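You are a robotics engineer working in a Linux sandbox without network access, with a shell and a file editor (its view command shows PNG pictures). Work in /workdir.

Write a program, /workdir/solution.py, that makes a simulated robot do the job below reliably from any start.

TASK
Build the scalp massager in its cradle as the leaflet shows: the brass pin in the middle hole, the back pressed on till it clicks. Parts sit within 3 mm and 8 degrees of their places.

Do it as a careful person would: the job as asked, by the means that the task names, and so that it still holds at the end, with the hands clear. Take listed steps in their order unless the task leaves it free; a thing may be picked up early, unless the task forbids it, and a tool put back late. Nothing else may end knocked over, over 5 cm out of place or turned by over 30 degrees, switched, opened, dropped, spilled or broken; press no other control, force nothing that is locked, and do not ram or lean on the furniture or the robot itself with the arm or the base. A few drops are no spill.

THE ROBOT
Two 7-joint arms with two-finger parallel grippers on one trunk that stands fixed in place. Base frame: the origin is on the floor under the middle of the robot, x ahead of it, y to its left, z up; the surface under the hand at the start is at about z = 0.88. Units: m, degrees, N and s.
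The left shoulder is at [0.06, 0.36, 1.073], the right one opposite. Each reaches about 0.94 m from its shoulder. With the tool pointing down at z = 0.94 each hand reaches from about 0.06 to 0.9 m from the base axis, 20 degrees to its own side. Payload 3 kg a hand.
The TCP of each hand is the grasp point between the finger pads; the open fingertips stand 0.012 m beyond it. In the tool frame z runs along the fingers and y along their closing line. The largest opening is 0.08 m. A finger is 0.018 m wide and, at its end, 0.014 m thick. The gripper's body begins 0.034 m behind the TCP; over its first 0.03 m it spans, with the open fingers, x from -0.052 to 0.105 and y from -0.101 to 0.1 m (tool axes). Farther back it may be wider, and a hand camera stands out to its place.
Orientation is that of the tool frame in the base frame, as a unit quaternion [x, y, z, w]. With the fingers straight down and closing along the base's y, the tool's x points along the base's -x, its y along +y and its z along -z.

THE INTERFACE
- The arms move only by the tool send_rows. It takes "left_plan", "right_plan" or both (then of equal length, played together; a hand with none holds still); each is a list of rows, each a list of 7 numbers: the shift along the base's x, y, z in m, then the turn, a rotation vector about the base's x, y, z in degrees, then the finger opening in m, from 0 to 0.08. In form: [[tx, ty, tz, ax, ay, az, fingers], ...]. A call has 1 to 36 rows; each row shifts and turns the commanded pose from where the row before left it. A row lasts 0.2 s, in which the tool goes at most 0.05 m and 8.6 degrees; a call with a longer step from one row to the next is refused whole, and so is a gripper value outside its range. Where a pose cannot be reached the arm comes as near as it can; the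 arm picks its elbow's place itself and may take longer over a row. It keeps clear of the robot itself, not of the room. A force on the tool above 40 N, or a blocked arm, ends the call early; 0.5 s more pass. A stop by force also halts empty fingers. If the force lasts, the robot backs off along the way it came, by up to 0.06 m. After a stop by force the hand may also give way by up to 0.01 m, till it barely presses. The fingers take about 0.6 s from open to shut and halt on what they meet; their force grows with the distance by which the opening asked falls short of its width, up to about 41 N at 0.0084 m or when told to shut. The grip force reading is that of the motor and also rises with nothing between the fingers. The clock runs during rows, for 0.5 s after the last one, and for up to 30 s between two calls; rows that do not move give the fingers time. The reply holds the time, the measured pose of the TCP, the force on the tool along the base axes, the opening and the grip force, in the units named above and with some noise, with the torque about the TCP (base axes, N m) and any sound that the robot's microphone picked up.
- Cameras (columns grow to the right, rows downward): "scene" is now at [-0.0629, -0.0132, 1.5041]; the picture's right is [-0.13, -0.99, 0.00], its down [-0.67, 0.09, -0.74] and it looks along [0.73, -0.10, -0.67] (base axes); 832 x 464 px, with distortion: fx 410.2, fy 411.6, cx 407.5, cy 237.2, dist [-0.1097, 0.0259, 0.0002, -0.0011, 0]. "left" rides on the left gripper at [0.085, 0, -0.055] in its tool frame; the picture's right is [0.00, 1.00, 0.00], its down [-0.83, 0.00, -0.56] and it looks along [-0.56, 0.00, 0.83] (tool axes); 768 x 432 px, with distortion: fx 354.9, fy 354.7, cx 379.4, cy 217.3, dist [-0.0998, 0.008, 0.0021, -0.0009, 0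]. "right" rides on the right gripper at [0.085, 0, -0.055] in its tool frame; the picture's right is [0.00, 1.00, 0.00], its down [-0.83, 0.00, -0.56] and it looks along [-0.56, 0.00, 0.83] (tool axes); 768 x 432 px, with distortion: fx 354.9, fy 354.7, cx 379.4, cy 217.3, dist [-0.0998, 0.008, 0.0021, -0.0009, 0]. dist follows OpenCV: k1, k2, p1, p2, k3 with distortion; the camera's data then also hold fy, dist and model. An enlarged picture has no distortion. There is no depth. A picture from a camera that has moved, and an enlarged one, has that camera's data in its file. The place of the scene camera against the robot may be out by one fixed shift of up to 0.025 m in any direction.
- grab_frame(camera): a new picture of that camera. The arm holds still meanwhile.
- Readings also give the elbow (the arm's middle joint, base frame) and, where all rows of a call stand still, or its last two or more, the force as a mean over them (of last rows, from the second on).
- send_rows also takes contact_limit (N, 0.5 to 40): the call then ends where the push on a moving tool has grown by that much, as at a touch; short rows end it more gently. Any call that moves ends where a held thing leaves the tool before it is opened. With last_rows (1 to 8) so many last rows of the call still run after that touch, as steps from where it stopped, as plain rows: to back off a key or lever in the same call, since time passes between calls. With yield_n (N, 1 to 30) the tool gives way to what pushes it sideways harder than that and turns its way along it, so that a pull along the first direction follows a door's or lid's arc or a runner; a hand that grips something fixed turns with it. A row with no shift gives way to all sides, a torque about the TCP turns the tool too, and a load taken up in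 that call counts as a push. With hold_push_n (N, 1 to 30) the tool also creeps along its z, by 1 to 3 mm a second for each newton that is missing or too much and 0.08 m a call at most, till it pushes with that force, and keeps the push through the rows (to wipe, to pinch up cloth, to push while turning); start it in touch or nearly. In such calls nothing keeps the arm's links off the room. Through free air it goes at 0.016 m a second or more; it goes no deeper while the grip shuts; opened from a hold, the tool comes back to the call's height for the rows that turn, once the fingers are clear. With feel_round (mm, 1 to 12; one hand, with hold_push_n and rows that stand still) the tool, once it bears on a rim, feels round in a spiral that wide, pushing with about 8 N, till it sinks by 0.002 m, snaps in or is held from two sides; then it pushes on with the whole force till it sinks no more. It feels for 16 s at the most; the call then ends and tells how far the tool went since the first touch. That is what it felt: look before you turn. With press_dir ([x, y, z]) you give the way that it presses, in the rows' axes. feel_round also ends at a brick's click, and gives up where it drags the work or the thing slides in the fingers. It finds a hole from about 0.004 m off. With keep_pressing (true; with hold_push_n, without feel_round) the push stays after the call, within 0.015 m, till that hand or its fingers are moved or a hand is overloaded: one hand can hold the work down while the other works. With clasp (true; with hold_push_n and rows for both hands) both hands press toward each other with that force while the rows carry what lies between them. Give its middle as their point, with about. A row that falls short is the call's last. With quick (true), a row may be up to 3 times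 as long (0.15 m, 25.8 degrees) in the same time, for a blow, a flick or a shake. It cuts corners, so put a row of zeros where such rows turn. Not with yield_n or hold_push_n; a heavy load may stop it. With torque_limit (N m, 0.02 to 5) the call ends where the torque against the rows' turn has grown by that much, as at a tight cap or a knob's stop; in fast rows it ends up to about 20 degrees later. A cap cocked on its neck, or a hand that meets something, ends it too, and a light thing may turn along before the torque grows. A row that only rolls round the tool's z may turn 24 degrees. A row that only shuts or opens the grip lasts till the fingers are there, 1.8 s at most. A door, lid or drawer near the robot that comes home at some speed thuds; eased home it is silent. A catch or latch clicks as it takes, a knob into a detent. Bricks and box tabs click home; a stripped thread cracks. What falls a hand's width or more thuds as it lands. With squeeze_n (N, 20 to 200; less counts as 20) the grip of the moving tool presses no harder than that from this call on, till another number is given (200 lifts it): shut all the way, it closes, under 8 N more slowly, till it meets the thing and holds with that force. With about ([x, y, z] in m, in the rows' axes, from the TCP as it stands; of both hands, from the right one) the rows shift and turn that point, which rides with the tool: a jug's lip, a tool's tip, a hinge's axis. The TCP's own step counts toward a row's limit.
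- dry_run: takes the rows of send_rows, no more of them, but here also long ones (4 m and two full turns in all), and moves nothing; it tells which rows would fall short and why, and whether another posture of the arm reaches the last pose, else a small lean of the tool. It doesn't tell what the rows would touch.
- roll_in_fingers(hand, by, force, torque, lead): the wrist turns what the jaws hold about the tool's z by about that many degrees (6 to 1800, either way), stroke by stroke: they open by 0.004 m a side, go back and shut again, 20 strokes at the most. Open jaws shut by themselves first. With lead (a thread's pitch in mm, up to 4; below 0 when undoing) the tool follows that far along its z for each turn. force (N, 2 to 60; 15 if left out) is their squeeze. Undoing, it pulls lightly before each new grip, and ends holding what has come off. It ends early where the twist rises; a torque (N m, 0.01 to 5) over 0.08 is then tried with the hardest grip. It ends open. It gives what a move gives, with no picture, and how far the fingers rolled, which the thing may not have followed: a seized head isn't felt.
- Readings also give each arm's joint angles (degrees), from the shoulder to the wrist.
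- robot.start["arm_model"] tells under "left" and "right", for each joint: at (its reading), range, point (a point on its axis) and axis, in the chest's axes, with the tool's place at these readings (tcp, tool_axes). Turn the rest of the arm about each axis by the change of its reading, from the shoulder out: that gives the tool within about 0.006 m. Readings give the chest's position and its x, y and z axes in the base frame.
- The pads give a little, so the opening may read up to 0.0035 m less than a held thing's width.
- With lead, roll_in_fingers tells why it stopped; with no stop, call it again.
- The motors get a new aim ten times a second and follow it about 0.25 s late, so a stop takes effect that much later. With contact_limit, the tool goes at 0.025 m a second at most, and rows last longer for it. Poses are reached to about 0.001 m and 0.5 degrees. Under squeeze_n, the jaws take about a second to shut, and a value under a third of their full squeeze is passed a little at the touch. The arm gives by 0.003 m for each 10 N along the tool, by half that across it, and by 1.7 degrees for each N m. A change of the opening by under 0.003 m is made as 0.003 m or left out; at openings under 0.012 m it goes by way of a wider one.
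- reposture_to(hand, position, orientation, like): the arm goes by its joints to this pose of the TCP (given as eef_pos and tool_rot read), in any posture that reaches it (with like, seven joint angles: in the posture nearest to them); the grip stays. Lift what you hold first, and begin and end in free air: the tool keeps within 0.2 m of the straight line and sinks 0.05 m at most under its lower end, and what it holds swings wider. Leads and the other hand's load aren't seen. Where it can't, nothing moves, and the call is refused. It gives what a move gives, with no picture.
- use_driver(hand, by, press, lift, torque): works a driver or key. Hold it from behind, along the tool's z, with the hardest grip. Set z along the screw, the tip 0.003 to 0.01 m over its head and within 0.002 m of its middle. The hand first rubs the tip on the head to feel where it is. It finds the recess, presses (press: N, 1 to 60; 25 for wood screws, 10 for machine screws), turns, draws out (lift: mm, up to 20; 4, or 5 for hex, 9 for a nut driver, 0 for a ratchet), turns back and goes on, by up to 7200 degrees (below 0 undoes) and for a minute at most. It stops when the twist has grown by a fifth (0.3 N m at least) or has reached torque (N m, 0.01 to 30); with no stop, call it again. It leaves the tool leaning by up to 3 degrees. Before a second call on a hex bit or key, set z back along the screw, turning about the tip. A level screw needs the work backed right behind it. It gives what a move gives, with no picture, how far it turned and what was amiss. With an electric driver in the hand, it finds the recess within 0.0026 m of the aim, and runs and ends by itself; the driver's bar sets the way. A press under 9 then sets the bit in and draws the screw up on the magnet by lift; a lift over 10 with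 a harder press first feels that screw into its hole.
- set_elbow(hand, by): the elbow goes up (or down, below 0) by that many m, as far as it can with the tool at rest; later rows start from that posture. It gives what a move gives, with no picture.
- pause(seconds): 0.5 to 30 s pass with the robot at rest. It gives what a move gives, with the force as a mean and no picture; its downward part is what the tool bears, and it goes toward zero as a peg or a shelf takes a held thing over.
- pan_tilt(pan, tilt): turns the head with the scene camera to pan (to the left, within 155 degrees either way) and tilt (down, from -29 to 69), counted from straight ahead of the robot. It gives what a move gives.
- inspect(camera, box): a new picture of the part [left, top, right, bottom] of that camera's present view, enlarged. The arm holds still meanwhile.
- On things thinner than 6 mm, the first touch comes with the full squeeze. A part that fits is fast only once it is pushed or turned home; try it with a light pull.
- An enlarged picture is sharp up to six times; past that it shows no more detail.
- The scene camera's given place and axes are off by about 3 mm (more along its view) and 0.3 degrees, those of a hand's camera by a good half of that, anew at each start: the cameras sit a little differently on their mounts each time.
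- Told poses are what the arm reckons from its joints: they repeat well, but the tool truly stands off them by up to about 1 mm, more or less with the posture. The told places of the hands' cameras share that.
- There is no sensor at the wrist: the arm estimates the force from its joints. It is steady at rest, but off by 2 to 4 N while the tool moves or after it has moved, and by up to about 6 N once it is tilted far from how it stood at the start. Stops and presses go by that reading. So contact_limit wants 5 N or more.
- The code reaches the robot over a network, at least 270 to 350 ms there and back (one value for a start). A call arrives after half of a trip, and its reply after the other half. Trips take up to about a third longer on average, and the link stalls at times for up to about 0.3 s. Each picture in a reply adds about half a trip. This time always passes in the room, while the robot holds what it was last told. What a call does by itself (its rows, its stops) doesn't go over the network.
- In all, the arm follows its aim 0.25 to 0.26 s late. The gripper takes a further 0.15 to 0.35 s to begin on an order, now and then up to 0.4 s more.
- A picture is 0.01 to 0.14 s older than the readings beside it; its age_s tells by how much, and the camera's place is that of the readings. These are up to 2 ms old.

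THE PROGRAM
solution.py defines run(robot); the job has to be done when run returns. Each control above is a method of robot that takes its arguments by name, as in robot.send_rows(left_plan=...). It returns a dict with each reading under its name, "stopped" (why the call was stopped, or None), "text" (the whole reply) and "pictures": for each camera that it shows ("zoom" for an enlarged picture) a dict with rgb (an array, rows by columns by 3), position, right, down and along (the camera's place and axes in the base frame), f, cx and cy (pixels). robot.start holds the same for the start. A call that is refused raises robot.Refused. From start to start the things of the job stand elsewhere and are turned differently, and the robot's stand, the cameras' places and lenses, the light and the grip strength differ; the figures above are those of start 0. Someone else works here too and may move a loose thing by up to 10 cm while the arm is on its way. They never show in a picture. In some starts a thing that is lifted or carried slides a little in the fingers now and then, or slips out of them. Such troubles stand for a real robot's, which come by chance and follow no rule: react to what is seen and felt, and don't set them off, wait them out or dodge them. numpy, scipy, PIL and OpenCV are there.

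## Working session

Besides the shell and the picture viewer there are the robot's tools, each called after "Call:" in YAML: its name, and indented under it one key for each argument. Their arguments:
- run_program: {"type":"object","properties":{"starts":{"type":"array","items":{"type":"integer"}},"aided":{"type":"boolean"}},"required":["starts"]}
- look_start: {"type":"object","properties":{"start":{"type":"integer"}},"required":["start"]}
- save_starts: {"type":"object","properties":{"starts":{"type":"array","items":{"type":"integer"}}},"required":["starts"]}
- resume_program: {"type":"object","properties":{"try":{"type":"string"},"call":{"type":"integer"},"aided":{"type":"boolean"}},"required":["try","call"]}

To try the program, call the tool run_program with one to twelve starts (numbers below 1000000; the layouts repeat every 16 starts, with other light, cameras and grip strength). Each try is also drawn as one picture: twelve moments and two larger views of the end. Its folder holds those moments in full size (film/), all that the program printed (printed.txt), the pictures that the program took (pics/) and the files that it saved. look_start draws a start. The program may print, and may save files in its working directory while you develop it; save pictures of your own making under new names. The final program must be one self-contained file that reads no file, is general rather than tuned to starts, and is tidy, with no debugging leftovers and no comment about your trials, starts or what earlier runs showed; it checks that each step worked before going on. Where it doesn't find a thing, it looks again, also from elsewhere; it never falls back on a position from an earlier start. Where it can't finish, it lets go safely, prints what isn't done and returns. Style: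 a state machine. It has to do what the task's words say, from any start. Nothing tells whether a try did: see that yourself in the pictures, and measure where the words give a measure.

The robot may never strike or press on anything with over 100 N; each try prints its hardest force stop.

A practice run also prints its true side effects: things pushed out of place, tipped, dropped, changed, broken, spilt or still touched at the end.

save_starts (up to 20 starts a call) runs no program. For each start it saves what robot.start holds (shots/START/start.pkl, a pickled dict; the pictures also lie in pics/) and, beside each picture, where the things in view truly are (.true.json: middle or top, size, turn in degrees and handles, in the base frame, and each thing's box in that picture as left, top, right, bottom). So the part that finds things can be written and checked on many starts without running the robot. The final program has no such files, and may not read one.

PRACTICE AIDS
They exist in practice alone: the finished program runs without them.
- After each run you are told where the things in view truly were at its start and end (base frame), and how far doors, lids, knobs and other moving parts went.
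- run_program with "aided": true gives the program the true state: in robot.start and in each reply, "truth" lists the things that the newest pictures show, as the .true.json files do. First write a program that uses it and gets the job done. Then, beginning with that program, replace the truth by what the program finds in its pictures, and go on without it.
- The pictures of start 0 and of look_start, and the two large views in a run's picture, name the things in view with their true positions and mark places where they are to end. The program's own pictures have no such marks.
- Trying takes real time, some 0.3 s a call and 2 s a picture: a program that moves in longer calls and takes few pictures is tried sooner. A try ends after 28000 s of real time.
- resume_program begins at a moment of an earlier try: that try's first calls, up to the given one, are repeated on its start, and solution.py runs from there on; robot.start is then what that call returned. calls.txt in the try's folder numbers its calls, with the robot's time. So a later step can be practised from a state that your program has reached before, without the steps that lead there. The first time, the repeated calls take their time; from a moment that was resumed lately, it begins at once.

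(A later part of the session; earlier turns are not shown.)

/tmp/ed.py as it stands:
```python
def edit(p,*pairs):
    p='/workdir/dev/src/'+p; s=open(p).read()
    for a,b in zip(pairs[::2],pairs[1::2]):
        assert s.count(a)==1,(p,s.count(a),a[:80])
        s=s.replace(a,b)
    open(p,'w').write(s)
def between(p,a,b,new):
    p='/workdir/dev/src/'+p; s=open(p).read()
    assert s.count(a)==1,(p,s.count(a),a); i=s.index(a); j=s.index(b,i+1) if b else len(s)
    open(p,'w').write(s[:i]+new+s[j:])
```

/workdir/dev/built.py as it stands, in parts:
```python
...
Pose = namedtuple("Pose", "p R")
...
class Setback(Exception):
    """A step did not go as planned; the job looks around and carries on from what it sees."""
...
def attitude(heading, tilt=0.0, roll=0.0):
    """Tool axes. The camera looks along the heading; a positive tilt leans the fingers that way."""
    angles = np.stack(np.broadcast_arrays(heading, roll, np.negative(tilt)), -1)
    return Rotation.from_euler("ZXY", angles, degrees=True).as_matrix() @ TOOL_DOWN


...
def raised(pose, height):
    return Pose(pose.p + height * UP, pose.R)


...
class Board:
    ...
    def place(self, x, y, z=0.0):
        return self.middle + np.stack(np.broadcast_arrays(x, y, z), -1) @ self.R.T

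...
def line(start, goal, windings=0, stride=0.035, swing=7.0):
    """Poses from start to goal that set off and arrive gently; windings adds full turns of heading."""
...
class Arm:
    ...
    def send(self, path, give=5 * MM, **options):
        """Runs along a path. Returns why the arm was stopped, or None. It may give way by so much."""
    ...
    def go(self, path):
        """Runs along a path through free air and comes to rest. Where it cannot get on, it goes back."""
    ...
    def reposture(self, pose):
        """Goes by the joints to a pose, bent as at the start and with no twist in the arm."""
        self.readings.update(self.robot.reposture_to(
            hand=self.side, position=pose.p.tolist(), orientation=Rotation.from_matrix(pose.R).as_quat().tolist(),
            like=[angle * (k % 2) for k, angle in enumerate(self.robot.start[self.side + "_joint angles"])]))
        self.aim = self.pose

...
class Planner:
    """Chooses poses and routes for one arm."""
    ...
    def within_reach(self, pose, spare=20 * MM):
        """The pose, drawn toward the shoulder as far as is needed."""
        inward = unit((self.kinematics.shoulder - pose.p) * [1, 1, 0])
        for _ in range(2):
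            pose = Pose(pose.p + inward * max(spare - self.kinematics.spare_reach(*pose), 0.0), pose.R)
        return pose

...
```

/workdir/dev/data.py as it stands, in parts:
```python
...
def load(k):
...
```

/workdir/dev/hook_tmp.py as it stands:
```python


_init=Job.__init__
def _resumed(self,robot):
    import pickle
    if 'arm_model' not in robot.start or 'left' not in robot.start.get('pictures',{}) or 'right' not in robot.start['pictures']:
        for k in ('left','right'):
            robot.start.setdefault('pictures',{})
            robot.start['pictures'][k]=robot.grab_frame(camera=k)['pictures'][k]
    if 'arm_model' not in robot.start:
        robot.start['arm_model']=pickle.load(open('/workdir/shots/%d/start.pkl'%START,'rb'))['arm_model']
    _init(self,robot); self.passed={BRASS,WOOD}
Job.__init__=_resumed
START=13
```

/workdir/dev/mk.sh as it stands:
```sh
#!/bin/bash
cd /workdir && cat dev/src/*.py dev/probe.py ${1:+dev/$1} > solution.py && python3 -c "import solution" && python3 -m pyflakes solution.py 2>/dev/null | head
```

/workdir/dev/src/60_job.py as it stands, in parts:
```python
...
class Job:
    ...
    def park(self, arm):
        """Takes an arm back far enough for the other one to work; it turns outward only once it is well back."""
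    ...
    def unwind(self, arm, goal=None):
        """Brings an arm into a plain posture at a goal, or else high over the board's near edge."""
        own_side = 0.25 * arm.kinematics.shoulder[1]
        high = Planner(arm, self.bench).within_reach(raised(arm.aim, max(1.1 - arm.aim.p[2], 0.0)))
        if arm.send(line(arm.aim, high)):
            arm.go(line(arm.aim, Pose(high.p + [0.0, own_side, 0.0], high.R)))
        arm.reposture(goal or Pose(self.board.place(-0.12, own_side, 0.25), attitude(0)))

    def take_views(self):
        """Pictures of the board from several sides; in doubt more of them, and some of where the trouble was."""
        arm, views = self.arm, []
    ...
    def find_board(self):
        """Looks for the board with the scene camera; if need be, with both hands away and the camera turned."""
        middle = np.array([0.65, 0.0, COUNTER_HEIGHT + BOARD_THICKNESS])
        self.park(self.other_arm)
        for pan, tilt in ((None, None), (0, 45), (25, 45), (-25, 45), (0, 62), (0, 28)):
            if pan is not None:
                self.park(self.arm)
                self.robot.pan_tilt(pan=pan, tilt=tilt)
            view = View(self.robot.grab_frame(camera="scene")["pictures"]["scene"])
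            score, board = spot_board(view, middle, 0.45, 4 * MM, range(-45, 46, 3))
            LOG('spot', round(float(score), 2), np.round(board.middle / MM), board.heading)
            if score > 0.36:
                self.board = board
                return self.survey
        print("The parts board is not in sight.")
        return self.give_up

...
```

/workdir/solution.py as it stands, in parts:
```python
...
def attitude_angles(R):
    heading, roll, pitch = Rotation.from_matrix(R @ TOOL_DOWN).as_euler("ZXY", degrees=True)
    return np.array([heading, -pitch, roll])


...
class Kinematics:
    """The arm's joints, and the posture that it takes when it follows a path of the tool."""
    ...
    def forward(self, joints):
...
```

Call:
resume_program:
  try: "026_start333"
  call: 49

```text
start 333: the program ran to its end; ended at 302 s after 128 calls; force stops 0; side effects: none; picture: runs/029_start333/film.png
truly, at the start (base frame, m): brass pin middle [0.647, 0.038, 0.898], turned 71.0 degrees; wooden pin middle [0.595, 0.11, 0.914], turned -90.0 degrees; wooden pin middle [0.597, 0.035, 0.897], turned 106.0 degrees; wooden pin middle [0.655, 0.11, 0.914], turned -90.0 degrees; wooden pin middle [0.715, 0.11, 0.914], turned -90.0 degrees; wooden pin middle [0.715, 0.055, 0.914], turned -90.0 degrees; wooden pin middle [0.775, 0.11, 0.914], turned -90.0 degrees; pressure disc middle [0.602, -0.071, 0.901], turned -16.0 degrees; massager back middle [0.738, -0.172, 0.919], turned -156.0 degrees; jar lid middle [0.755, 0.438, 1.252], turned -90.0 degrees; plastic jar middle [0.755, 0.438, 1.188], turned -90.0 degrees; massager head middle [0.685, -0.055, 0.939], turned -90.0 degrees; saucepan middle [0.653, -0.371, 0.922], turned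 -175.0 degrees; massager parts board middle [0.685, -0.055, 0.906], turned -90.0 degrees; kitchen scale middle [0.59, 0.265, 0.889], turned -88.0 degrees; kitchen scale tare button middle [0.506, 0.207, 0.899], slid to -0.0 (shut 0.0, open 0.002)
truly, at the end (base frame, m): brass pin middle [0.443, -0.222, 0.886], turned -83.0 degrees; wooden pin middle [0.597, 0.035, 0.897], turned 106.0 degrees; pressure disc middle [0.602, -0.071, 0.901], turned -16.0 degrees; massager back middle [0.738, -0.172, 0.919], turned -156.0 degrees; massager head middle [0.685, -0.055, 0.939], turned -90.0 degrees; massager parts board middle [0.685, -0.055, 0.906], turned -90.0 degrees; saucepan middle [0.653, -0.371, 0.922], turned -175.0 degrees; kitchen scale tare button middle [0.506, 0.207, 0.899], slid to -0.0 (shut 0.0, open 0.002); massager leaflet middle [0.979, -0.066, 1.013], turned -89.0 degrees
truly, parts that move: kitchen scale tare button slides from 0 (shut) to 2 (open) mm: -0 at the start, -0 to -0 on the way, -0 at the end
Setback: the left arm was stopped on its way (it fell short of its goal)
Setback: the left arm was stopped on its way (it fell short of its goal)
Setback: the left arm was stopped on its way (it fell short of its goal)
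Setback: the left arm was stopped on its way (it fell short of its goal)
Setback: the left arm was stopped on its way (it fell short of its goal)
Setback: the left arm was stopped on its way (it fell short of its goal)
Setback: the left arm was stopped on its way (it fell short of its goal)
Setback: the left arm was stopped on its way (it fell short of its goal)
Setback: the left arm was stopped on its way (it fell short of its goal)
Setback: the left arm was stopped on its way (it fell short of its goal)
Setback: the left arm was stopped on its way (it fell short of its goal)
Setback: the left arm was stopped on its way (it fell short of its goal)
Setback: the left arm was stopped on its way (it fell short of its goal)
Setback: the left arm was stopped on its way (it fell short of its goal)
Setback: the left arm was stopped on its way (it fell short of its goal)
Setback: the left arm was stopped on its way (it fell short of its goal)
Setback: the left arm was stopped on its way (it fell short of its goal)
Setback: the left arm was stopped on its way (it fell short of its goal)
Setback: the left arm was stopped on its way (it fell short of its goal)
Setback: the left arm was stopped on its way (it fell short of its goal)
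Setback: the left arm was stopped on its way (it fell short of its goal)
Not done: pressure disc, back.
Setback: the left arm was stopped on its way (it fell short of its goal)
```

```bash
cd /workdir/runs/029_start333; sed -n 7,16p detail.txt | sed 's/left_ft_force.*left_joint/left_joint/' | cut -c1-700
```

```text
158.5 5   CALL send_rows 8 {} t: 158.5 | left_eef_pos: [0.5599, -0.1745, 1.0516] | left_tool_rot: [0.83, 0.35, 0.401, -0.168] | left_joint angles: [67.3, 45.3, -13.4, 62.9, -40.6, 87.3, -70.2] | left_elbow: [0.1862, 0.1078, 1.2381] | left hand out of reach, approached as far as the arm can: row 6 (row 6: the arm would meet the other arm; short by 0.024 m and 0.0 degrees) | left joints allow a turn about the tool's z of: [140.0, -190.0]
159.5 6   CALL send_rows 7 {} t: 159.5 | left_eef_pos: [0.5599, -0.1713, 1.0523] | left_tool_rot: [0.829, 0.349, 0.402, -0.168] | left_joint angles: [67.3, 44.4, -13.5, 64.2, -40.8, 86.8, -69.9] | left_elbow: [0.1849, 0.1102, 1.2418] | left hand out of reach, approached as far as the arm can: row 1 (row 1: the arm would meet the other arm; short by 0.005 m and 0.0 degrees) | left joints allow a turn about the tool's z of: [50.0, -140.0]
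160.6 7   CALL send_rows 1 {} t: 160.6 | left_eef_pos: [0.56, -0.1747, 1.0516] | left_tool_rot: [0.829, 0.35, 0.402, -0.169] | left_joint angles: [67.3, 45.4, -13.4, 62.7, -40.6, 87.4, -70.2] | left_elbow: [0.1861, 0.1079, 1.2381] | left joints allow a turn about the tool's z of: [140.0, -20.0]
160.6 7 PRINT Setback: the left arm was stopped on its way (it fell short of its goal)
160.6 7 > recover
162.5 8   CALL pause 0 {'seconds': 1.0} t: 162.5 | left_eef_pos: [0.56, -0.1747, 1.0518] | left_tool_rot: [0.829, 0.349, 0.402, -0.168] | left_joint angles: [67.3, 45.3, -13.4, 62.7, -40.6, 87.3, -70.2] | left_elbow: [0.1861, 0.1079, 1.2381]
162.5 8 > find_board
163.6 9   CALL send_rows 1 {} t: 163.6 | right_eef_pos: [0.3601, -0.3595, 1.2021] | right_tool_rot: [0.0, 1.0, 0.0, 0.0] | right_ft_force: [-0.8, 0.3, -1.1] | right_mean force: [-0.77, 0.33, -1.16] | right_wrist_torque: [0.06, -0.14, 0.02] | right_grip_width: 0.08 | right_finger_force: 0.0 | right_joint angles: [7.7, -47.5, -5.1, 140.4, -3.8, 87.0, 4.4] | right_elbow: [-0.115, -0.391, 1.3471] | right joints allow a turn about the tool's z of: [0.0, -80.0]
163.6 10   CALL grab_frame 0 {'camera': 'scene'} taken
163.6 10 spot 0.37 [1048. -214.  892.] -45
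```

```bash
cd /workdir/dev && python3 - <<'E'
import sys,pickle,numpy as np
sys.path.insert(0,'/workdir')
import solution as S
st=pickle.load(open('/workdir/shots/13/start.pkl','rb'))
np.set_printoptions(precision=3,suppress=True)
KL=S.Kinematics(st['arm_model']['left'],st['chest position']); KR=S.Kinematics(st['arm_model']['right'],st['chest position'])
t,p,a=KL.forward(np.radians([67.3, 45.3, -13.4, 62.9, -40.6, 87.3, -70.2])); print(t.p,S.attitude_angles(t.R)); print(p)
t2,p2,a=KR.forward(np.radians([7.7, -47.5, -5.1, 140.4, -3.8, 87.0, 4.4])); print(t2.p); print(p2)
E
```

```text
[ 0.559 -0.175  1.051] [-134.395  -51.633   -0.034]
[[ 0.06   0.36   1.073]
 [ 0.06   0.36   1.073]
 [ 0.147  0.153  1.295]
 [ 0.186  0.108  1.238]
 [ 0.4   -0.22   1.202]
 [ 0.4   -0.22   1.202]
 [ 0.505 -0.231  1.113]]
[ 0.36  -0.36   1.202]
[[ 0.06  -0.36   1.073]
 [ 0.06  -0.36   1.073]
 [-0.171 -0.391  1.286]
 [-0.115 -0.391  1.347]
 [ 0.272 -0.366  1.409]
 [ 0.272 -0.366  1.409]
 [ 0.36  -0.36   1.302]]
```

```bash
cd /workdir/dev && python3 - <<'E'
from ed import *
edit('60_job.py','''        own_side = 0.25 * arm.kinematics.shoulder[1]
        high = Planner(arm, self.bench).within_reach(raised(arm.aim, max(1.1 - arm.aim.p[2], 0.0)))
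        if arm.send(line(arm.aim, high)):
            arm.go(line(arm.aim, Pose(high.p + [0.0, own_side, 0.0], high.R)))
        arm.reposture(goal or Pose(self.board.place(-0.12, own_side, 0.25), attitude(0)))
''','''        own_side = 0.25 * arm.kinematics.shoulder[1]
        high = Planner(arm, self.bench).within_reach(raised(arm.aim, max(1.1 - arm.aim.p[2], 0.0)))
        if arm.send(line(arm.aim, high)):
            aside = Pose(arm.aim.p + [0.0, own_side, 0.0], high.R)
            arm.send(line(arm.aim, aside), contact_limit=7.0)
            raise Setback(f"the {arm.side} hand could not rise; it has moved aside")
        arm.reposture(goal or Pose(self.board.place(-0.12, own_side, 0.25), attitude(0)))
''',
'''            if pan is not None:
                self.park(self.arm)
                self.robot.pan_tilt(pan=pan, tilt=tilt)
''','''            if pan is not None or self.in_doubt:
                self.park(self.arm)
            if pan is not None:
                self.robot.pan_tilt(pan=pan, tilt=tilt)
''')
E
./mk.sh hook_tmp.py
```

```text
(no output)
```

Call:
resume_program:
  try: "026_start333"
  call: 49

```text
start 333: the program ran to its end; ended at 951 s after 292 calls; force stops 0; side effects: none; picture: runs/030_start333/film.png
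truly, at the start (base frame, m): brass pin middle [0.647, 0.038, 0.898], turned 71.0 degrees; wooden pin middle [0.595, 0.11, 0.914], turned -90.0 degrees; wooden pin middle [0.597, 0.035, 0.897], turned 106.0 degrees; wooden pin middle [0.655, 0.11, 0.914], turned -90.0 degrees; wooden pin middle [0.715, 0.11, 0.914], turned -90.0 degrees; wooden pin middle [0.715, 0.055, 0.914], turned -90.0 degrees; wooden pin middle [0.775, 0.11, 0.914], turned -90.0 degrees; pressure disc middle [0.602, -0.071, 0.901], turned -16.0 degrees; massager back middle [0.738, -0.172, 0.919], turned -156.0 degrees; jar lid middle [0.755, 0.438, 1.252], turned -90.0 degrees; plastic jar middle [0.755, 0.438, 1.188], turned -90.0 degrees; massager head middle [0.685, -0.055, 0.939], turned -90.0 degrees; saucepan middle [0.653, -0.371, 0.922], turned -175.0 degrees; massager parts board middle [0.685, -0.055, 0.906], turned -90.0 degrees; kitchen scale middle [0.59, 0.265, 0.889], turned -88.0 degrees; kitchen scale tare button middle [0.506, 0.207, 0.899], slid to -0.0 (shut 0.0, open 0.002)
truly, at the end (base frame, m): massager back middle [0.685, -0.056, 0.974], turned -152.0 degrees; kitchen scale tare button middle [0.506, 0.207, 0.899], slid to -0.0 (shut 0.0, open 0.002); kitchen scale middle [0.59, 0.265, 0.889], turned -88.0 degrees; plastic jar middle [0.755, 0.438, 1.188], turned -90.0 degrees; jar lid middle [0.755, 0.438, 1.252], turned -90.0 degrees; saucepan middle [0.653, -0.371, 0.922], turned -175.0 degrees
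truly, parts that move: kitchen scale tare button slides from 0 (shut) to 2 (open) mm: -0 at the start, -0 to -0 on the way, -0 at the end; top drawer unit drawer slides from 0 (shut) to 475 (open) mm: 0 at the start, 0 to 0 on the way, 0 at the end
Setback: the left hand could not rise; it has moved aside
Setback: the brass pin is not where it was seen
Setback: the fingers did not close on the brass pin
The massager is built and its back has clicked home.
```

```bash
cd /workdir/runs/030_start333; head -70 log.txt | cut -c1-170
```

```text
0 2 > find_board
155.4 4 spot 0.34 [ 992. -182.  892.] -9
162.9 6 PRINT Setback: the left hand could not rise; it has moved aside
162.9 6 > recover
164.8 7 > find_board
172.7 12 spot 0.51 [688. -42. 892.] 0
172.7 12 > survey
223.4 34 back 2297 [0.75, 0.75]
223.4 34 pressure disc 10350 [0.89, 0.89]
223.4 34 brass pin 207 [0.19, 0.57, 0.16, 0.34, 0.44, 0.47, 0.56, 0.57, 0.36, 0.26, 0.57, 0.39, 0.31, 0.45]
223.4 34 wooden pin usual 0.86
223.4 34 wooden pin usual 0.9
223.4 34 wooden pin usual 0.87
223.4 34 wooden pin usual 0.87
223.4 34 wooden pin usual 0.87
223.4 34 wooden pin 186 [0.84, 0.42, 0.39, 0.34]
223.4 34 board [684.3 -55.  891.8] camera [-1.  -0.5 -0.6] 9
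223.4 34 head support 0.89 [-0.  -0.1 31.9] [-0.001  0.003  1.   ]
223.4 34 > choose
223.4 34 > plan_grasp
223.4 34 take brass pin [-243. -169.   -7.] lay_down [-172.   -0.    0.] 23 4.6 [  34.   42.   27.   89.  -21.   55. -105.]
223.4 34 > pick
250.6 36 hover 0.33 [-0.  0. -0.] lag [0. 0. 0.]
250.6 36 PRINT Setback: the brass pin is not where it was seen
250.6 36 > recover
256.7 38 > survey
305.9 60 back 2215 [0.75, 0.74]
305.9 60 pressure disc 10445 [0.89, 0.89]
305.9 60 brass pin 196 [0.28, 0.58, 0.08, 0.3, 0.43, 0.41, 0.6, 0.56, 0.47, 0.39, 0.41, 0.38]
305.9 60 wooden pin usual 0.87
305.9 60 wooden pin usual 0.89
305.9 60 wooden pin usual 0.87
305.9 60 wooden pin usual 0.86
305.9 60 wooden pin usual 0.88
305.9 60 wooden pin 189 [0.84, 0.47, 0.42, 0.43]
305.9 60 board [684.4 -55.  891.8] camera [-1.1 -0.5 -0.6] 9
305.9 60 head support 0.89 [-0.  -0.1 31.9] [-0.001  0.003  1.   ]
305.9 60 > choose
305.9 60 > plan_grasp
305.9 60 take brass pin [-230. -159.    1.] lay_down [-86.  -0.   0.] 23 4.8 [ 51.  36.   6.  93.  -4.  51. -28.]
305.9 60 > pick
329.5 62 hover 0.44 [ 0.4 -0.2 -0. ] lag [0. 0. 0.]
337.2 64 down 0.0 lag [-0.3 -0.1 -0.6] [ 0.  -0.5  0. ]
338.9 65 width 0.0001 [-0.1  0.   0.1]
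340.4 66 PRINT Setback: the fingers did not close on the brass pin
340.4 66 > recover
345.9 68 > survey
397.0 91 back 2261 [0.74, 0.74]
397.0 91 pressure disc 10474 [0.88, 0.88]
397.0 91 brass pin 158 [0.69, 0.4, 0.01, 0.16, 0.71, 0.42, 0.48, 0.47, 0.4, 0.45, 0.6, 0.43, 0.41, 0.36]
397.0 91 wooden pin usual 0.86
397.0 91 wooden pin usual 0.89
397.0 91 wooden pin usual 0.87
397.0 91 wooden pin usual 0.87
397.0 91 wooden pin usual 0.87
397.0 91 wooden pin 193 [0.85, 0.45, 0.41, 0.38]
397.0 91 board [684.2 -55.  891.7] camera [-1.4 -0.5 -0.6] 9
397.0 91 head support 0.89 [-0.  -0.1 31.9] [-0.001  0.003  1.   ]
397.0 91 > choose
397.0 91 > plan_grasp
397.0 91 take brass pin [-241. -175.   -6.] set_in [  0. -33.   0.] 25 5.6 [47. 58.  4. 55. 22. 90. 46.]
397.0 91 > pick
419.5 93 hover 0.62 [ 0.2  0.  -0. ] lag [0. 0. 0.]
427.3 95 down 0.0 lag [-0.3  0.4 -0.1] [ 0.3 -1.1 -0.6]
429.2 96 width 0.013 [-0.1 -0.1  0.1]
432.9 97 > set_in
439.0 99 held 0.82 [-0.3  0.4 -0.5] [-0.1  0.5 -0.8]
440.9 100 set [20. 49.  0.] 4.4 [ 70.  36. -37.  96. -41.  36.  93.] lag [0. 0. 0.]
447.0 102 in 0.0 lag [-0.4  1.  -0.3] [ 0.8 -1.6  0.7]
447.0 102 > release
```

```bash
cd /workdir/dev && cat src/30_view.py src/40_find.py
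```

```text
# ---------------------------------------------------------------------------------- pictures

# From red, green and blue to brightness and two colour contrasts, in which edges are looked for.
TONE_MIX = np.float32([[0.33, 0.9, -0.6], [0.33, 0, 1.2], [0.33, -0.9, -0.6]])


def sample(image, pixels, method=cv2.INTER_LINEAR):
    """The image's values at an array of (column, row); zero outside of it. Bytes are read as 0 to 1."""
    flat = pixels.reshape(-1, 2)
    padded = np.zeros((len(flat) // 1024 + 1, 1024, 2), np.float32)
    padded.reshape(-1, 2)[:len(flat)] = flat
    values = cv2.remap(image, padded, None, method).reshape(-1, *image.shape[2:])
    values = values[:len(flat)].reshape(*pixels.shape[:-1], *image.shape[2:])
    return values / np.float32(255) if image.dtype == np.uint8 else values


def ramp(values, none, full):
    return np.clip((values - none) / (full - none), 0, 1)


class View:
    """A picture with its camera. The camera's place and axes can be corrected after the fact."""

    def __init__(self, picture, arm=None):
        self.rgb = np.ascontiguousarray(picture["rgb"], np.uint8)
        self.size = self.rgb.shape[1::-1]
        self.focal = np.array([picture["f"], picture.get("fy") or picture["f"]])
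        self.centre = np.array([picture["cx"], picture["cy"]])
        self.distortion = picture["dist"][:4] if picture.get("dist") is not None else np.zeros(4)
        self.eye = np.array(picture["position"], float)
        self.axes = Rotation.from_matrix([picture["right"], picture["down"], picture["along"]]).as_matrix()
        self.free = np.zeros(self.rgb.shape[:2], np.uint8)
        self.free[3:-3, 3:-3] = 1
        self.arm, self.likenesses = arm, {}
        if arm is not None:
            self.tool = arm.pose
            self.correct(*arm.camera_error @ self.tool.R.T)
            self._mask_fingers(arm.width)

    def colours(self):
        """For each pixel how warm, how green and how bright it is, as logarithms."""
        red, green, blue = np.moveaxis(np.log(cv2.GaussianBlur(self.rgb.astype(np.float32), (0, 0), 0.8) + 8), -1, 0)
        return np.dstack([red - blue, green - (red + blue) / 2, (red + green + blue) / 3])

    def correct(self, shift, turn):
        self.eye = self.eye + shift
        self.axes = self.axes @ spin(turn).T

    def into_tool(self):
        """From now on the view works in the tool's frame."""
        self.eye, self.axes = (self.eye - self.tool.p) @ self.tool.R, self.axes @ self.tool.R

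    def _mask_fingers(self, width):
        for corners, side in itertools.product(FINGER_BLOCKS, (1, -1)):
            grown = corners + 1.5 * MM * np.sign(corners - corners.mean((0, 1, 2)))
            points = (block_skin(grown, 6 * MM) + [0, width / 2, 0]) * [1, side, 1]
            hull = cv2.convexHull(self.project(self.tool.p + points @ self.tool.R.T).astype(np.int32))
            cv2.fillConvexPoly(self.free, hull, 0)

    def project(self, points):
        right, down, along = np.moveaxis((points - self.eye) @ self.axes.T, -1, 0)
        along = np.maximum(along, np.hypot(right, down) / 1.7 + 1e-6)
        x, y = right / along, down / along
        k1, k2, p1, p2 = self.distortion
        r2 = x * x + y * y
        scale = 1 + k1 * r2 + k2 * r2 * r2
        bent = np.stack([x * scale + 2 * p1 * x * y + p2 * (r2 + 2 * x * x),
                         y * scale + 2 * p2 * x * y + p1 * (r2 + 2 * y * y)], -1)
        return bent * self.focal + self.centre

    def read(self, image, points):
        return sample(image, self.project(points))

    def shows(self, points, things=()):
        """Which points lie in the picture, hidden neither by the fingers nor by the things."""
        shown = sample(self.free, self.project(points), cv2.INTER_NEAREST) > 0
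        if len(things) and shown.any():
            starts = points[shown][:, None]
            rays = starts + np.geomspace(1.0, 100.0, 36)[:, None] * MM * unit(self.eye - starts)
            shown[shown] = distance_to(things, rays, 0.0).min(1) > -0.25 * MM
        return shown

    def cover(self, body, margin=1):
        """A mask of the pixels within the body's hull."""
        mask = np.zeros_like(self.free)
        hull = cv2.convexHull(np.rint(self.project(body.skin(10 * MM))).astype(np.int32))
        return cv2.dilate(cv2.fillConvexPoly(mask, hull, 1), np.ones((2 * margin + 1,) * 2))

    def likeness(self, shape):
        """For each pixel, as a byte, how well its colour suits a part; colours count from the board's."""
        if shape not in self.likenesses:
            self.likenesses[shape] = np.rint(255 * self._compare_colours(shape)).astype(np.uint8)
        return self.likenesses[shape]

    def _compare_colours(self, shape):
        warm, green, _ = np.moveaxis(self.colours() - self.arm.board_colour, -1, 0)
        if shape is WOOD:
            glare = ramp(self.rgb[..., 0].astype(np.float32), 240, 252)
            return (ramp(warm, 0.15, 0.25) * ramp(warm, 0.7, 0.55)
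                    * ramp(green, 0.0, 0.025) * ramp(green - 0.05 * glare, 0.12, 0.08))
        if shape is BRASS:
            return ramp(warm, 0.3, 0.5) * ramp(green - 0.1 * warm, 0.02, 0.05)
        if shape is DISC:
            return ramp(green - 0.5 * np.abs(warm), 0.1, 0.3)
        return ramp(warm, 0.25, 0.45) * ramp(green - 0.12 * warm, -0.02, -0.05)

    def match(self, points, tangents, reach, image):
        """Looks for the image's edges beside a model's edge points.

        Gives each point's miss in m, the direction in the room along which it counts, and a weight.
        """
        pixels = self.project(points)
        along = unit(self.project(points + 0.1 * MM * tangents) - pixels + 1e-9)
        normal = along[:, ::-1] * [1, -1]
        slopes = np.stack([((self.project(points + 0.1 * MM * e) - pixels) * normal).sum(1) for e in np.eye(3)], 1)
        scale = np.linalg.norm(slopes, axis=1) / (0.1 * MM)
        step = max(reach * np.median(scale), 2.0) / 8
        offsets = np.arange(-9, 10) * step
        spots = pixels[:, None] + offsets[:, None] * normal[:, None]
        change = sum(side * sample(image, spots + max(step, 0.8) * (shift * along + side * normal)[:, None])
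                     for shift in (-1, 0, 1) for side in (1, -1))
        strength = (np.linalg.norm(change @ TONE_MIX, axis=-1) if image is self.rgb else np.abs(change)) / 3
        before, here, after = strength[:, :-2], strength[:, 1:-1], strength[:, 2:]
        merit = here * (here >= np.maximum(before, after)) * np.exp(-(offsets[1:-1] / offsets[-1]) ** 2)
        best = np.arange(len(points)), merit.argmax(1)
        between = (before - after)[best] / np.minimum(2 * (before + after - 2 * here)[best], -1e-9)
        miss = (offsets[1:-1][best[1]] + step * np.clip(between, -0.5, 0.5)) / scale
        return miss, unit(slopes), ramp(merit[best], 0.02, 0.1)


class Outline:
    """The edges of some bodies as far as a view shows them."""

    def __init__(self, view, bodies, others=()):
        points, tangents = (np.vstack(part) for part in zip(*(body.edges(view.eye) for body in bodies)))
        shown = view.shows(points, [*bodies, *others])
        self.view, self.points, self.tangents = view, points[shown], tangents[shown]
        distance = np.linalg.norm(self.points - view.eye, axis=1)
        self.blur = np.hypot(0.2 * MM, 0.4 * distance / view.focal[0])

    def equations(self, pivot, reach, image):
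        """Weighted rows and misses for a shift and a turn about the pivot."""
        if not len(self.points):
            return np.zeros((0, 6)), np.zeros(0)
        miss, slopes, weight = self.view.match(self.points, self.tangents, reach, image)
        weight = np.sqrt(weight) / (1 + (miss / np.maximum(reach / 2.5, 1.5 * self.blur)) ** 2) / (3 * self.blur)
        return np.hstack([slopes, np.cross(self.points - pivot, slopes)]) * weight[:, None], miss * weight

    def hits(self):
        """For each point, from 0 to 1, whether the picture has an edge right there."""
        if not len(self.points):
            return np.zeros(0)
        miss, _, weight = self.view.match(self.points, self.tangents, 1.5 * MM, self.view.rgb)
        return np.sqrt(weight) * ramp(np.abs(miss) / self.blur, 3.0, 1.5)


def settle(equations, offset, spread):
    """The step that best meets the equations, held back by how far it is from the first guess."""
    rows, misses = (np.concatenate(part) for part in zip(*equations))
    return np.linalg.solve(rows.T @ rows + np.diag(spread ** -2.0), rows.T @ misses - offset / spread ** 2)


def leeway(shift, degrees):
    return np.concatenate([np.broadcast_to(shift, 3), np.radians(np.broadcast_to(degrees, 3))])


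def fit(body, views, others, reaches, spread, by_colour=False):
    """Moves a body till its edges lie on those in the views."""
    images = [view.likeness(body.shape) if by_colour else view.rgb for view in views]
    offset = np.zeros(6)
    for reach in reaches:
        step = settle([Outline(view, [body], others).equations(body.middle, reach * MM, image)
                       for view, image in zip(views, images)], offset, spread)
        body, offset = body.moved(step[:3], spin(step[3:])), offset + step
    return body


def register(view, landmarks, others, reaches, spread):
    """Corrects a view's camera till the landmarks lie on its edges. Returns the whole correction."""
    offset = np.zeros(6)
    for reach in reaches:
        rows, misses = Outline(view, landmarks, others).equations(view.eye, reach * MM, view.rgb)
        step = settle([(-rows, misses)], offset, spread)
        view.correct(step[:3], step[3:])
        offset += step
    return offset


# ---------------------------------------------------------------------------------- finding the board

def spot_board(view, middle, span, cell, headings):
    """The board's likeliest place near a middle, from the pattern of its stands and cradle; with a score."""
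    template_span = BOARD_HALF.max() - 20 * MM
    across = np.arange(-template_span, template_span + cell / 2, cell)
    spots = np.stack(np.meshgrid(across, across, [0.0], indexing="ij"), -1)[:, :, 0]
    wide = np.arange(-span - template_span, span + template_span, cell)
    points = np.stack(np.meshgrid(wide, wide, [STAND.length], indexing="ij"), -1)[:, :, 0] + middle
    seen = view.shows(points)
    warmth = view.read(view.colours(), points)[..., 0]
    warmth = np.where(seen, np.clip(warmth - np.median(warmth[seen]), -0.2, 0.4), 0).astype(np.float32)
    best = (-1.0, None)
    for heading in headings:
        board = Board(np.zeros(3), heading)
        template = np.zeros(spots.shape[:2], np.float32)
        for body, weight in [(board.cradle, 0.5), *((stand, 1.0) for stand in board.stands)]:
            template[np.linalg.norm(spots - body.foot, axis=-1) < body.shape.radius] = weight
        inside = board.outside(spots) < -8 * MM
        template = (template - template[inside].mean()) * inside
        energy = cv2.matchTemplate(warmth ** 2, inside.astype(np.float32), cv2.TM_CCORR)
        norm = np.sqrt((energy + 1e-3 * inside.sum()) * (template ** 2).sum())
        scores = cv2.matchTemplate(warmth, template, cv2.TM_CCORR) / norm
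        at = np.unravel_index(scores.argmax(), scores.shape)
        if scores[at] > best[0]:
            best = scores[at], Board(middle + np.append(wide[list(at)] + template_span, 0), heading)
    return best


def calibrate(arm, views, board, board_spread):
    """Finds how the arm's camera sits on its mount and where the board stands. Returns the board."""
    rows, values = [], []
    for view in views:
        lever, R = np.cross(np.eye(3), board.middle - view.eye).T, view.tool.R
        correction = register(view, board.landmarks, (), (7, 6, 5, 4, 3, 2, 2, 1.5, 1.5), leeway(5 * MM, 0.6))
        shift, turn = np.split(correction, 2)
        noise = leeway(0.5 * MM, 0.2)
        zero = np.zeros((3, 3))
        rows.append(np.block([[R, lever @ R, -np.eye(3), zero], [zero, R, zero, -np.eye(3)]]) / noise[:, None])
        values.append(np.append(shift + lever @ turn, turn) / noise)
    spread = np.append(leeway(3 * MM, 0.2), board_spread)
    camera_shift, camera_turn, shift, turn = settle(list(zip(rows, values)), np.zeros(12), spread).reshape(4, 3)
    arm.camera_error = arm.camera_error + [camera_shift, camera_turn]
    for view in views:
        view.correct(shift + np.cross(turn, view.eye - board.middle), turn)
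    return Board(board.middle + shift, board.heading + np.degrees(turn[2]))


def board_colour(view, board):
    points = board.place(*combinations(*np.linspace(-0.9, 0.9, 20) * BOARD_HALF[:, None]))
    return np.median(view.read(view.colours(), points[view.shows(points)]), 0)


# ---------------------------------------------------------------------------------- finding the parts

SEARCH_CELL = 2.5 * MM
SEARCH_ROOM = np.array([(-360, 200), (-350, 350), (-10, 75)]) * MM
LOOSE_SHAPES = (BACK, DISC, BRASS, WOOD)
BORNE_OUT = 0.55
HIDDEN = -1.0


def support(body, views, others):
    """From 0 to 1, how well the views bear a body out by its edges and its colour."""
    hits, colours = [], []
    skin = body.skin(3 * MM)
    for view in views:
        hits.append(Outline(view, [body], others).hits())
        facing = skin[body.distance(skin + 2 * MM * unit(view.eye - skin)) > 1.2 * MM]
        facing = facing[view.shows(facing, [body, *others])]
        glare = view.read(view.rgb, facing)[:, 0] > 0.982
        colours.append(np.maximum(view.read(view.likeness(body.shape), facing), 0.6 * glare))
    hits, colours = np.concatenate(hits), np.concatenate(colours)
    if min(len(hits), len(colours)) < 12 or len(colours) < 0.04 * len(skin):
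        return HIDDEN
    return hits.mean() * ramp(colours.mean(), 0.2, 0.6)


def thickest(points, radius):
    return points[cKDTree(points).query_ball_point(points, radius, return_length=True).argmax()]


def streak(points, pin, elevations):
    """The middle and the direction of a cloud's thickest streak of a pin's length, and which points lie in it."""
    middle = thickest(points, pin.radius)
    axes = direction(*combinations(np.arange(0, 360, 12), elevations))
    for _ in range(3):
        along = (points - middle) @ axes.T
        across = ((points - middle) ** 2).sum(1)[:, None] - along ** 2
        within = (np.abs(along) < 0.7 * pin.length) & (across < (5 * MM) ** 2)
        best = within.sum(0).argmax()
        axis, used, along = axes[best], within[:, best], along[within[:, best], best]
        middle = points[used].mean(0) + (np.percentile(along, (2, 98)).mean() - along.mean()) * axis
    return middle, axis, used


class Search:
    """Finds parts as clouds of points that have the part's colour in the views that show them."""

    def __init__(self, views, board, head):
        self.views, self.board, self.head, self.known = views, board, head, [*board.landmarks, head]
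        self.unexplained = [view.free & ~(view.cover(board.cradle) & ~view.cover(head, 0)) for view in views]
        images = [np.dstack([view.likeness(shape) * mask for shape in LOOSE_SHAPES])
                  for view, mask in zip(views, self.unexplained)]
        xs, ys, heights = (np.arange(low, high, SEARCH_CELL) for low, high in SEARCH_ROOM)
        layer = board.place(*combinations(xs, ys), 0.0)
        clouds = [[] for _ in LOOSE_SHAPES]
        for height in heights:
            points = layer + height * UP
            points = points[board.distance(points) > 0]
            votes = sum(view.read(image, points) for view, image in zip(views, images))
            for cloud, vote in zip(clouds, votes.T):
                cloud.append(points[vote > 1.3])
        self.clouds = {shape: np.vstack(cloud) for shape, cloud in zip(LOOSE_SHAPES, clouds)}

    def cloud(self, shape):
        points = self.clouds[shape]
        if shape is BACK:
            offsets = points - self.head.top
            points = points[(np.linalg.norm(offsets[:, :2], axis=1) > CRADLE.radius) | (offsets[:, 2] > 4 * MM)][::7]
        points = points[distance_to(self.known, points) > 2 * MM]
        shown = np.array([view.shows(points, self.known) & (view.read(mask, points) > 0)
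                          for view, mask in zip(self.views, self.unexplained)])
        alike = np.array([view.read(view.likeness(shape), points) for view in self.views]) * shown
        return points[(alike.sum(0) > 1.3) & (alike.sum(0) > 0.62 * shown.sum(0))]

    def guesses(self, shape, points):
        """Ways in which a part may lie in the thickest bit of a cloud, and the points that they use."""
        if shape not in PINS:
            middle = thickest(points, 30 * MM)
            for _ in range(4):
                used = np.linalg.norm((points - middle)[:, :2], axis=1) < shape.radius + 3 * MM
                middle = points[used].mean(0)
            heights = self.board.ground(middle), middle[2] - shape.length / 4
            return [Body(shape, [*middle[:2], height]) for height in heights], used
        middle, axis, used = streak(points, shape, (0, 20, 45, 70, 88))
        ways = [(middle, axis)]
        if axis[2] > 0.3:
            ways.append((np.append(middle[:2], self.board.ground(middle) + shape.length / 2), UP))
            low = points[(points[:, 2] < self.board.ground(points) + 11 * MM)
                         & (np.linalg.norm((points - middle)[:, :2], axis=1) < 0.7 * shape.length)]
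            ways += [streak(low, shape, (0,))[:2]] if len(low) >= 10 else []
        return [Body(shape, at - sign * way * shape.length / 2, sign * way)
                for at, way in ways for sign in (1, -1)], used

    def toppled(self, shape, middle):
        """For each slope of its axis, the way of lying near a middle in which a part least oversteps its colour."""
        shifts = middle + np.column_stack(combinations(*[np.linspace(-12, 12, 7) * MM] * 3))
        images = [(255 - view.likeness(shape)) * mask for view, mask in zip(self.views, self.unexplained)]
        guesses = []
        for elevation in (-65, -31, 0, 25, 55):
            ways = []
            for axis in direction(np.arange(0, 360, 20), elevation):
                skin = Body(shape, np.zeros(3), axis).skin(8 * MM)[::5]
                feet = shifts - skin.mean(0)
                misses = sum(view.read(image, feet[:, None] + skin).mean(1) for view, image in zip(self.views, images))
                ways.append((misses.min(), Body(shape, feet[misses.argmin()], axis)))
            guesses.append(min(ways, key=lambda way: way[0])[1])
        return guesses

    def refine(self, guess, spread, roughly):
        """The guess fitted to the views, after its score."""
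        if roughly:
            reach = 4 if guess.shape in PINS else 8
            guess = fit(guess, self.views, self.known, np.linspace(reach, 2.5, reach), spread, by_colour=True)
        body = fit(guess, self.views, self.known, (2.5, 2, 1.5, 1.5), spread)
        return support(body, self.views, self.known) - self.doubt(body), body

    def doubt(self, body):
        """A pin hardly stands free on its tip, and no other part reaches into the board or what is fixed to it."""
        if body.shape not in PINS:
            return 0.3 * (distance_to(self.board.landmarks, body.skin()).min() < -3.5 * MM)
        props = [thing for thing in self.known if thing is not self.board]
        return 0.1 * (body.axis[2] > 0.5 and distance_to(props, body.skin()).min() > 2.5 * MM)

    def accept(self, body):
        self.known.append(self.board.levelled(body))
        if body.shape in PINS:
            self.unexplained = [mask & ~view.cover(body) for view, mask in zip(self.views, self.unexplained)]

    def find(self, shape, count, usual=()):
        """Up to so many parts of a shape. Where the cloud lies at one of the usual places, that is tried first."""
        first = len(self.known)
        points = self.cloud(shape)
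        for guess in usual:
            if (guess.distance(points) < 1 * MM).sum() >= 12 and len(self.known) < first + count:
                score, body = self.refine(guess, leeway(1.5 * MM, 1.5), roughly=False)
                LOG(shape.name, 'usual', round(score, 2))
                if score > BORNE_OUT:
                    self.accept(body)
        tried = np.zeros((1, 3))
        for _ in range(count + 4):
            points = self.cloud(shape)
            points = points[cKDTree(tried).query(points)[0] > SEARCH_CELL]
            if len(self.known) == first + count or len(points) < 20:
                break
            guesses, used = self.guesses(shape, points)
            results = [self.refine(guess, leeway(10 * MM, 20), roughly=True) for guess in guesses]
            if shape in PINS:
                results += [self.refine(body.moved(slide * body.axis), leeway(4 * MM, 8), roughly=False)
                            for score, body in results if 0.3 < score < 0.75 for slide in (-3 * MM, 3 * MM)]
            elif not any(score > BORNE_OUT and body.axis[2] > 0.99 for score, body in results):
                results += [self.refine(guess, leeway(10 * MM, 20), roughly=True)
                            for guess in self.toppled(shape, points[used].mean(0))]
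                _, body = max(results, key=lambda result: result[0])
                turned_over = Body(shape, body.at(DISC_PLATE), -body.axis)
                results.append(self.refine(turned_over, leeway(4 * MM, 8), roughly=False))
            score, body = max(results, key=lambda result: result[0])
            LOG(shape.name, int(used.sum()), [round(float(r[0]), 2) for r in results])
            tried = np.vstack([tried, points[used]])
            if score > BORNE_OUT:
                self.accept(body)
        return self.known[first:]


def hole_places(head, heading):
    """The mouths of the holes in the head's floor: the middle one, then the ring."""
    ring = direction(heading + np.arange(0, 360, 60)) @ turn_onto(UP, head.axis).T
    return head.at(HEAD_FLOOR) + HOLE_CIRCLE * np.vstack([np.zeros(3), ring])


def hole_heading(head, views, headings):
    """The heading of the ring of holes, from the dark holes and the pale heads of the pins in them."""
    holes = np.array([hole_places(head, heading)[1:] for heading in headings])[:, :, None]
    circle = direction(np.arange(0, 360, 20))
    contrasts = []
    for height, inner, outer in ((-1.2 * MM, 3.4 * MM, 7.0 * MM), (PIN_HEAD, 5.2 * MM, 8.5 * MM)):
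        sums = np.zeros((2, 2, len(headings), 6))
        for view in views:
            brightness = view.colours()[..., 2].copy()
            floor = float(np.median(view.read(brightness, holes + 9 * MM * circle)))
            image = view.likeness(WOOD) if height > 0 else ramp(brightness, floor - 0.1, floor - 0.7)
            for total, radius in zip(sums, (inner, outer)):
                points = holes + height * head.axis + radius * circle
                shown = view.shows(points + 1.5 * MM * head.axis, [head])
                total += [(view.read(image, points) * shown).sum(-1), shown.sum(-1)]
        means = sums[:, 0] / (sums[:, 1] + 3)
        contrasts.append(means[0] - means[1])
    score = ndimage.gaussian_filter1d(np.max(contrasts, 0).sum(1), 2.0, mode="nearest")
    return headings[score.argmax()]


class Clutter:
    """Whatever else is on the counter, as an outline seen from above that is taken to reach up to a height."""
    CELL = 2.5 * MM
    HALF = np.array([400, 440]) * MM

    def __init__(self, views, board, parts):
        self.board, self.height = board, board.counter + 24 * MM
        xs, ys = (np.arange(-half, half, self.CELL) for half in self.HALF)
        points = board.place(xs[:, None], ys, 0.0)
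        beyond = board.outside(points)
        seen, bare = np.zeros((2, *beyond.shape), bool)
        for view in views:
            shown, colours = view.shows(points), view.read(view.colours(), points)
            beside = shown & (beyond > 10 * MM) & (beyond < 30 * MM)
            if beside.sum() > 300:
                warm, green, bright = np.moveaxis(colours - np.median(colours[beside], 0), -1, 0)
                bare |= shown & (np.abs(warm) < 0.2) & (np.abs(green) < 0.12) & (bright < 0.55)
                seen |= shown
        taken = seen & ~bare & (beyond > 3 * MM)
        for part in parts:
            if part.shape not in PINS:
                taken &= np.linalg.norm((points - part.foot)[..., :2], axis=-1) > part.shape.radius + 5 * MM
        taken = ndimage.binary_opening(taken, np.ones((8, 8)))
        taken |= ndimage.binary_closing(taken, np.ones((15, 15))) & (beyond > 3 * MM)
        self.field = (ndimage.distance_transform_edt(~taken) - ndimage.distance_transform_edt(taken)) * self.CELL
        self.field -= np.sign(self.field) * self.CELL / 2

    def bounds(self):
        return self.board.middle - 1.0, np.append(self.board.middle[:2] + 1.0, self.height)

    def beside(self, points):
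        cells = np.rint((self.board.local(points)[..., :2] + self.HALF) / self.CELL).astype(int)
        return self.field[tuple(np.moveaxis(np.clip(cells, 0, np.array(self.field.shape) - 1), -1, 0))]

    def distance(self, points):
        return np.maximum(self.beside(points), points[..., 2] - self.height)


class Leaflet:
    """The room behind the board in which the leaflet leans back."""
    LEAN = np.radians(30)

    def __init__(self, board):
        self.foot = board.place(BOARD_HALF[0] + 15 * MM, 0.0, -BOARD_THICKNESS)
        self.normal = board.R @ [-np.cos(self.LEAN), 0.0, np.sin(self.LEAN)]

    def bounds(self):
        return self.foot - [0.02, 0.4, 0.0], self.foot + [0.4, 0.4, 0.3]

    def distance(self, points):
        return np.maximum((points - self.foot) @ self.normal, self.foot[2] + 30 * MM - points[..., 2])


class Bench:
    """What is known of the board, the massager's head, the parts and the things around them."""
    GROUND_WEIGHT = 3.0

    def __init__(self, board, clutter, head, heading, parts):
        self.board, self.clutter, self.head, self.heading, self.parts = board, clutter, head, heading, parts
        self.leaflet = Leaflet(board)

    def with_part(self, part):
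        return Bench(self.board, self.clutter, self.head, self.heading, [*self.parts, part])

    def things(self, without=None):
        return [self.clutter, self.leaflet, *self.bodies(without)]

    def bodies(self, without=None):
        return [body for body in (self.board.cradle, *self.board.stands, self.head, *self.parts) if body is not without]

    @property
    def top(self):
        return max(body.bounds()[1][2] for body in self.bodies())

    def clearance(self, points, things):
        """The least gap of each set of points; a gap to the ground counts several times."""
        if len(points) > 200:
            return np.concatenate([self.clearance(half, things) for half in np.array_split(points, 2)])
        gaps = np.full(points.shape[:-1], Shape.BORDER)
        low = points[..., 2] < self.top + Shape.BORDER
        gaps[~low] = np.minimum(self.leaflet.distance(points[~low]), Shape.BORDER)
        near = points[low]
        over_ground = near[:, 2] - np.where(self.board.outside(near) < 1.5 * MM, self.board.height, self.board.counter)
        gaps[low] = np.minimum(distance_to(things, near), self.GROUND_WEIGHT * over_ground)
        return gaps.min(-1)

    def seats(self, shape):
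        """A part of this shape at each of the places where it belongs."""
        holes, axis = hole_places(self.head, self.heading), self.head.axis
        if shape in PINS:
            feet = (holes[:1] if shape is BRASS else holes[1:]) + (PIN_HEAD - shape.length) * axis
        else:
            feet = holes[:1] + (PIN_HEAD + (DISC_PLATE if shape is BACK else 0.0)) * axis
        return [Body(shape, foot, axis) for foot in feet]

    @staticmethod
    def sits(part, seat):
        return (part.shape is seat.shape and np.linalg.norm(part.top - seat.top) < 3 * MM
                and angle_between(part.axis, seat.axis) < (8 if part.shape in PINS else 4))

    def free_seats(self, shape, without=None):
        return [seat for seat in self.seats(shape)
                if not any(self.sits(part, seat) for part in self.parts if part is not without)]

    def loose(self, shape=None):
        return [part for part in self.parts if shape in (None, part.shape)
                and not any(self.sits(part, seat) for seat in self.seats(part.shape))]

    def strays(self):
        """The loose parts that lie in or on the head."""
        return [part for part in self.loose() if part.middle[2] > self.head.foot[2] - 15 * MM
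                and np.linalg.norm((part.middle - self.head.foot)[:2]) < HEAD.radius + 5 * MM]
```

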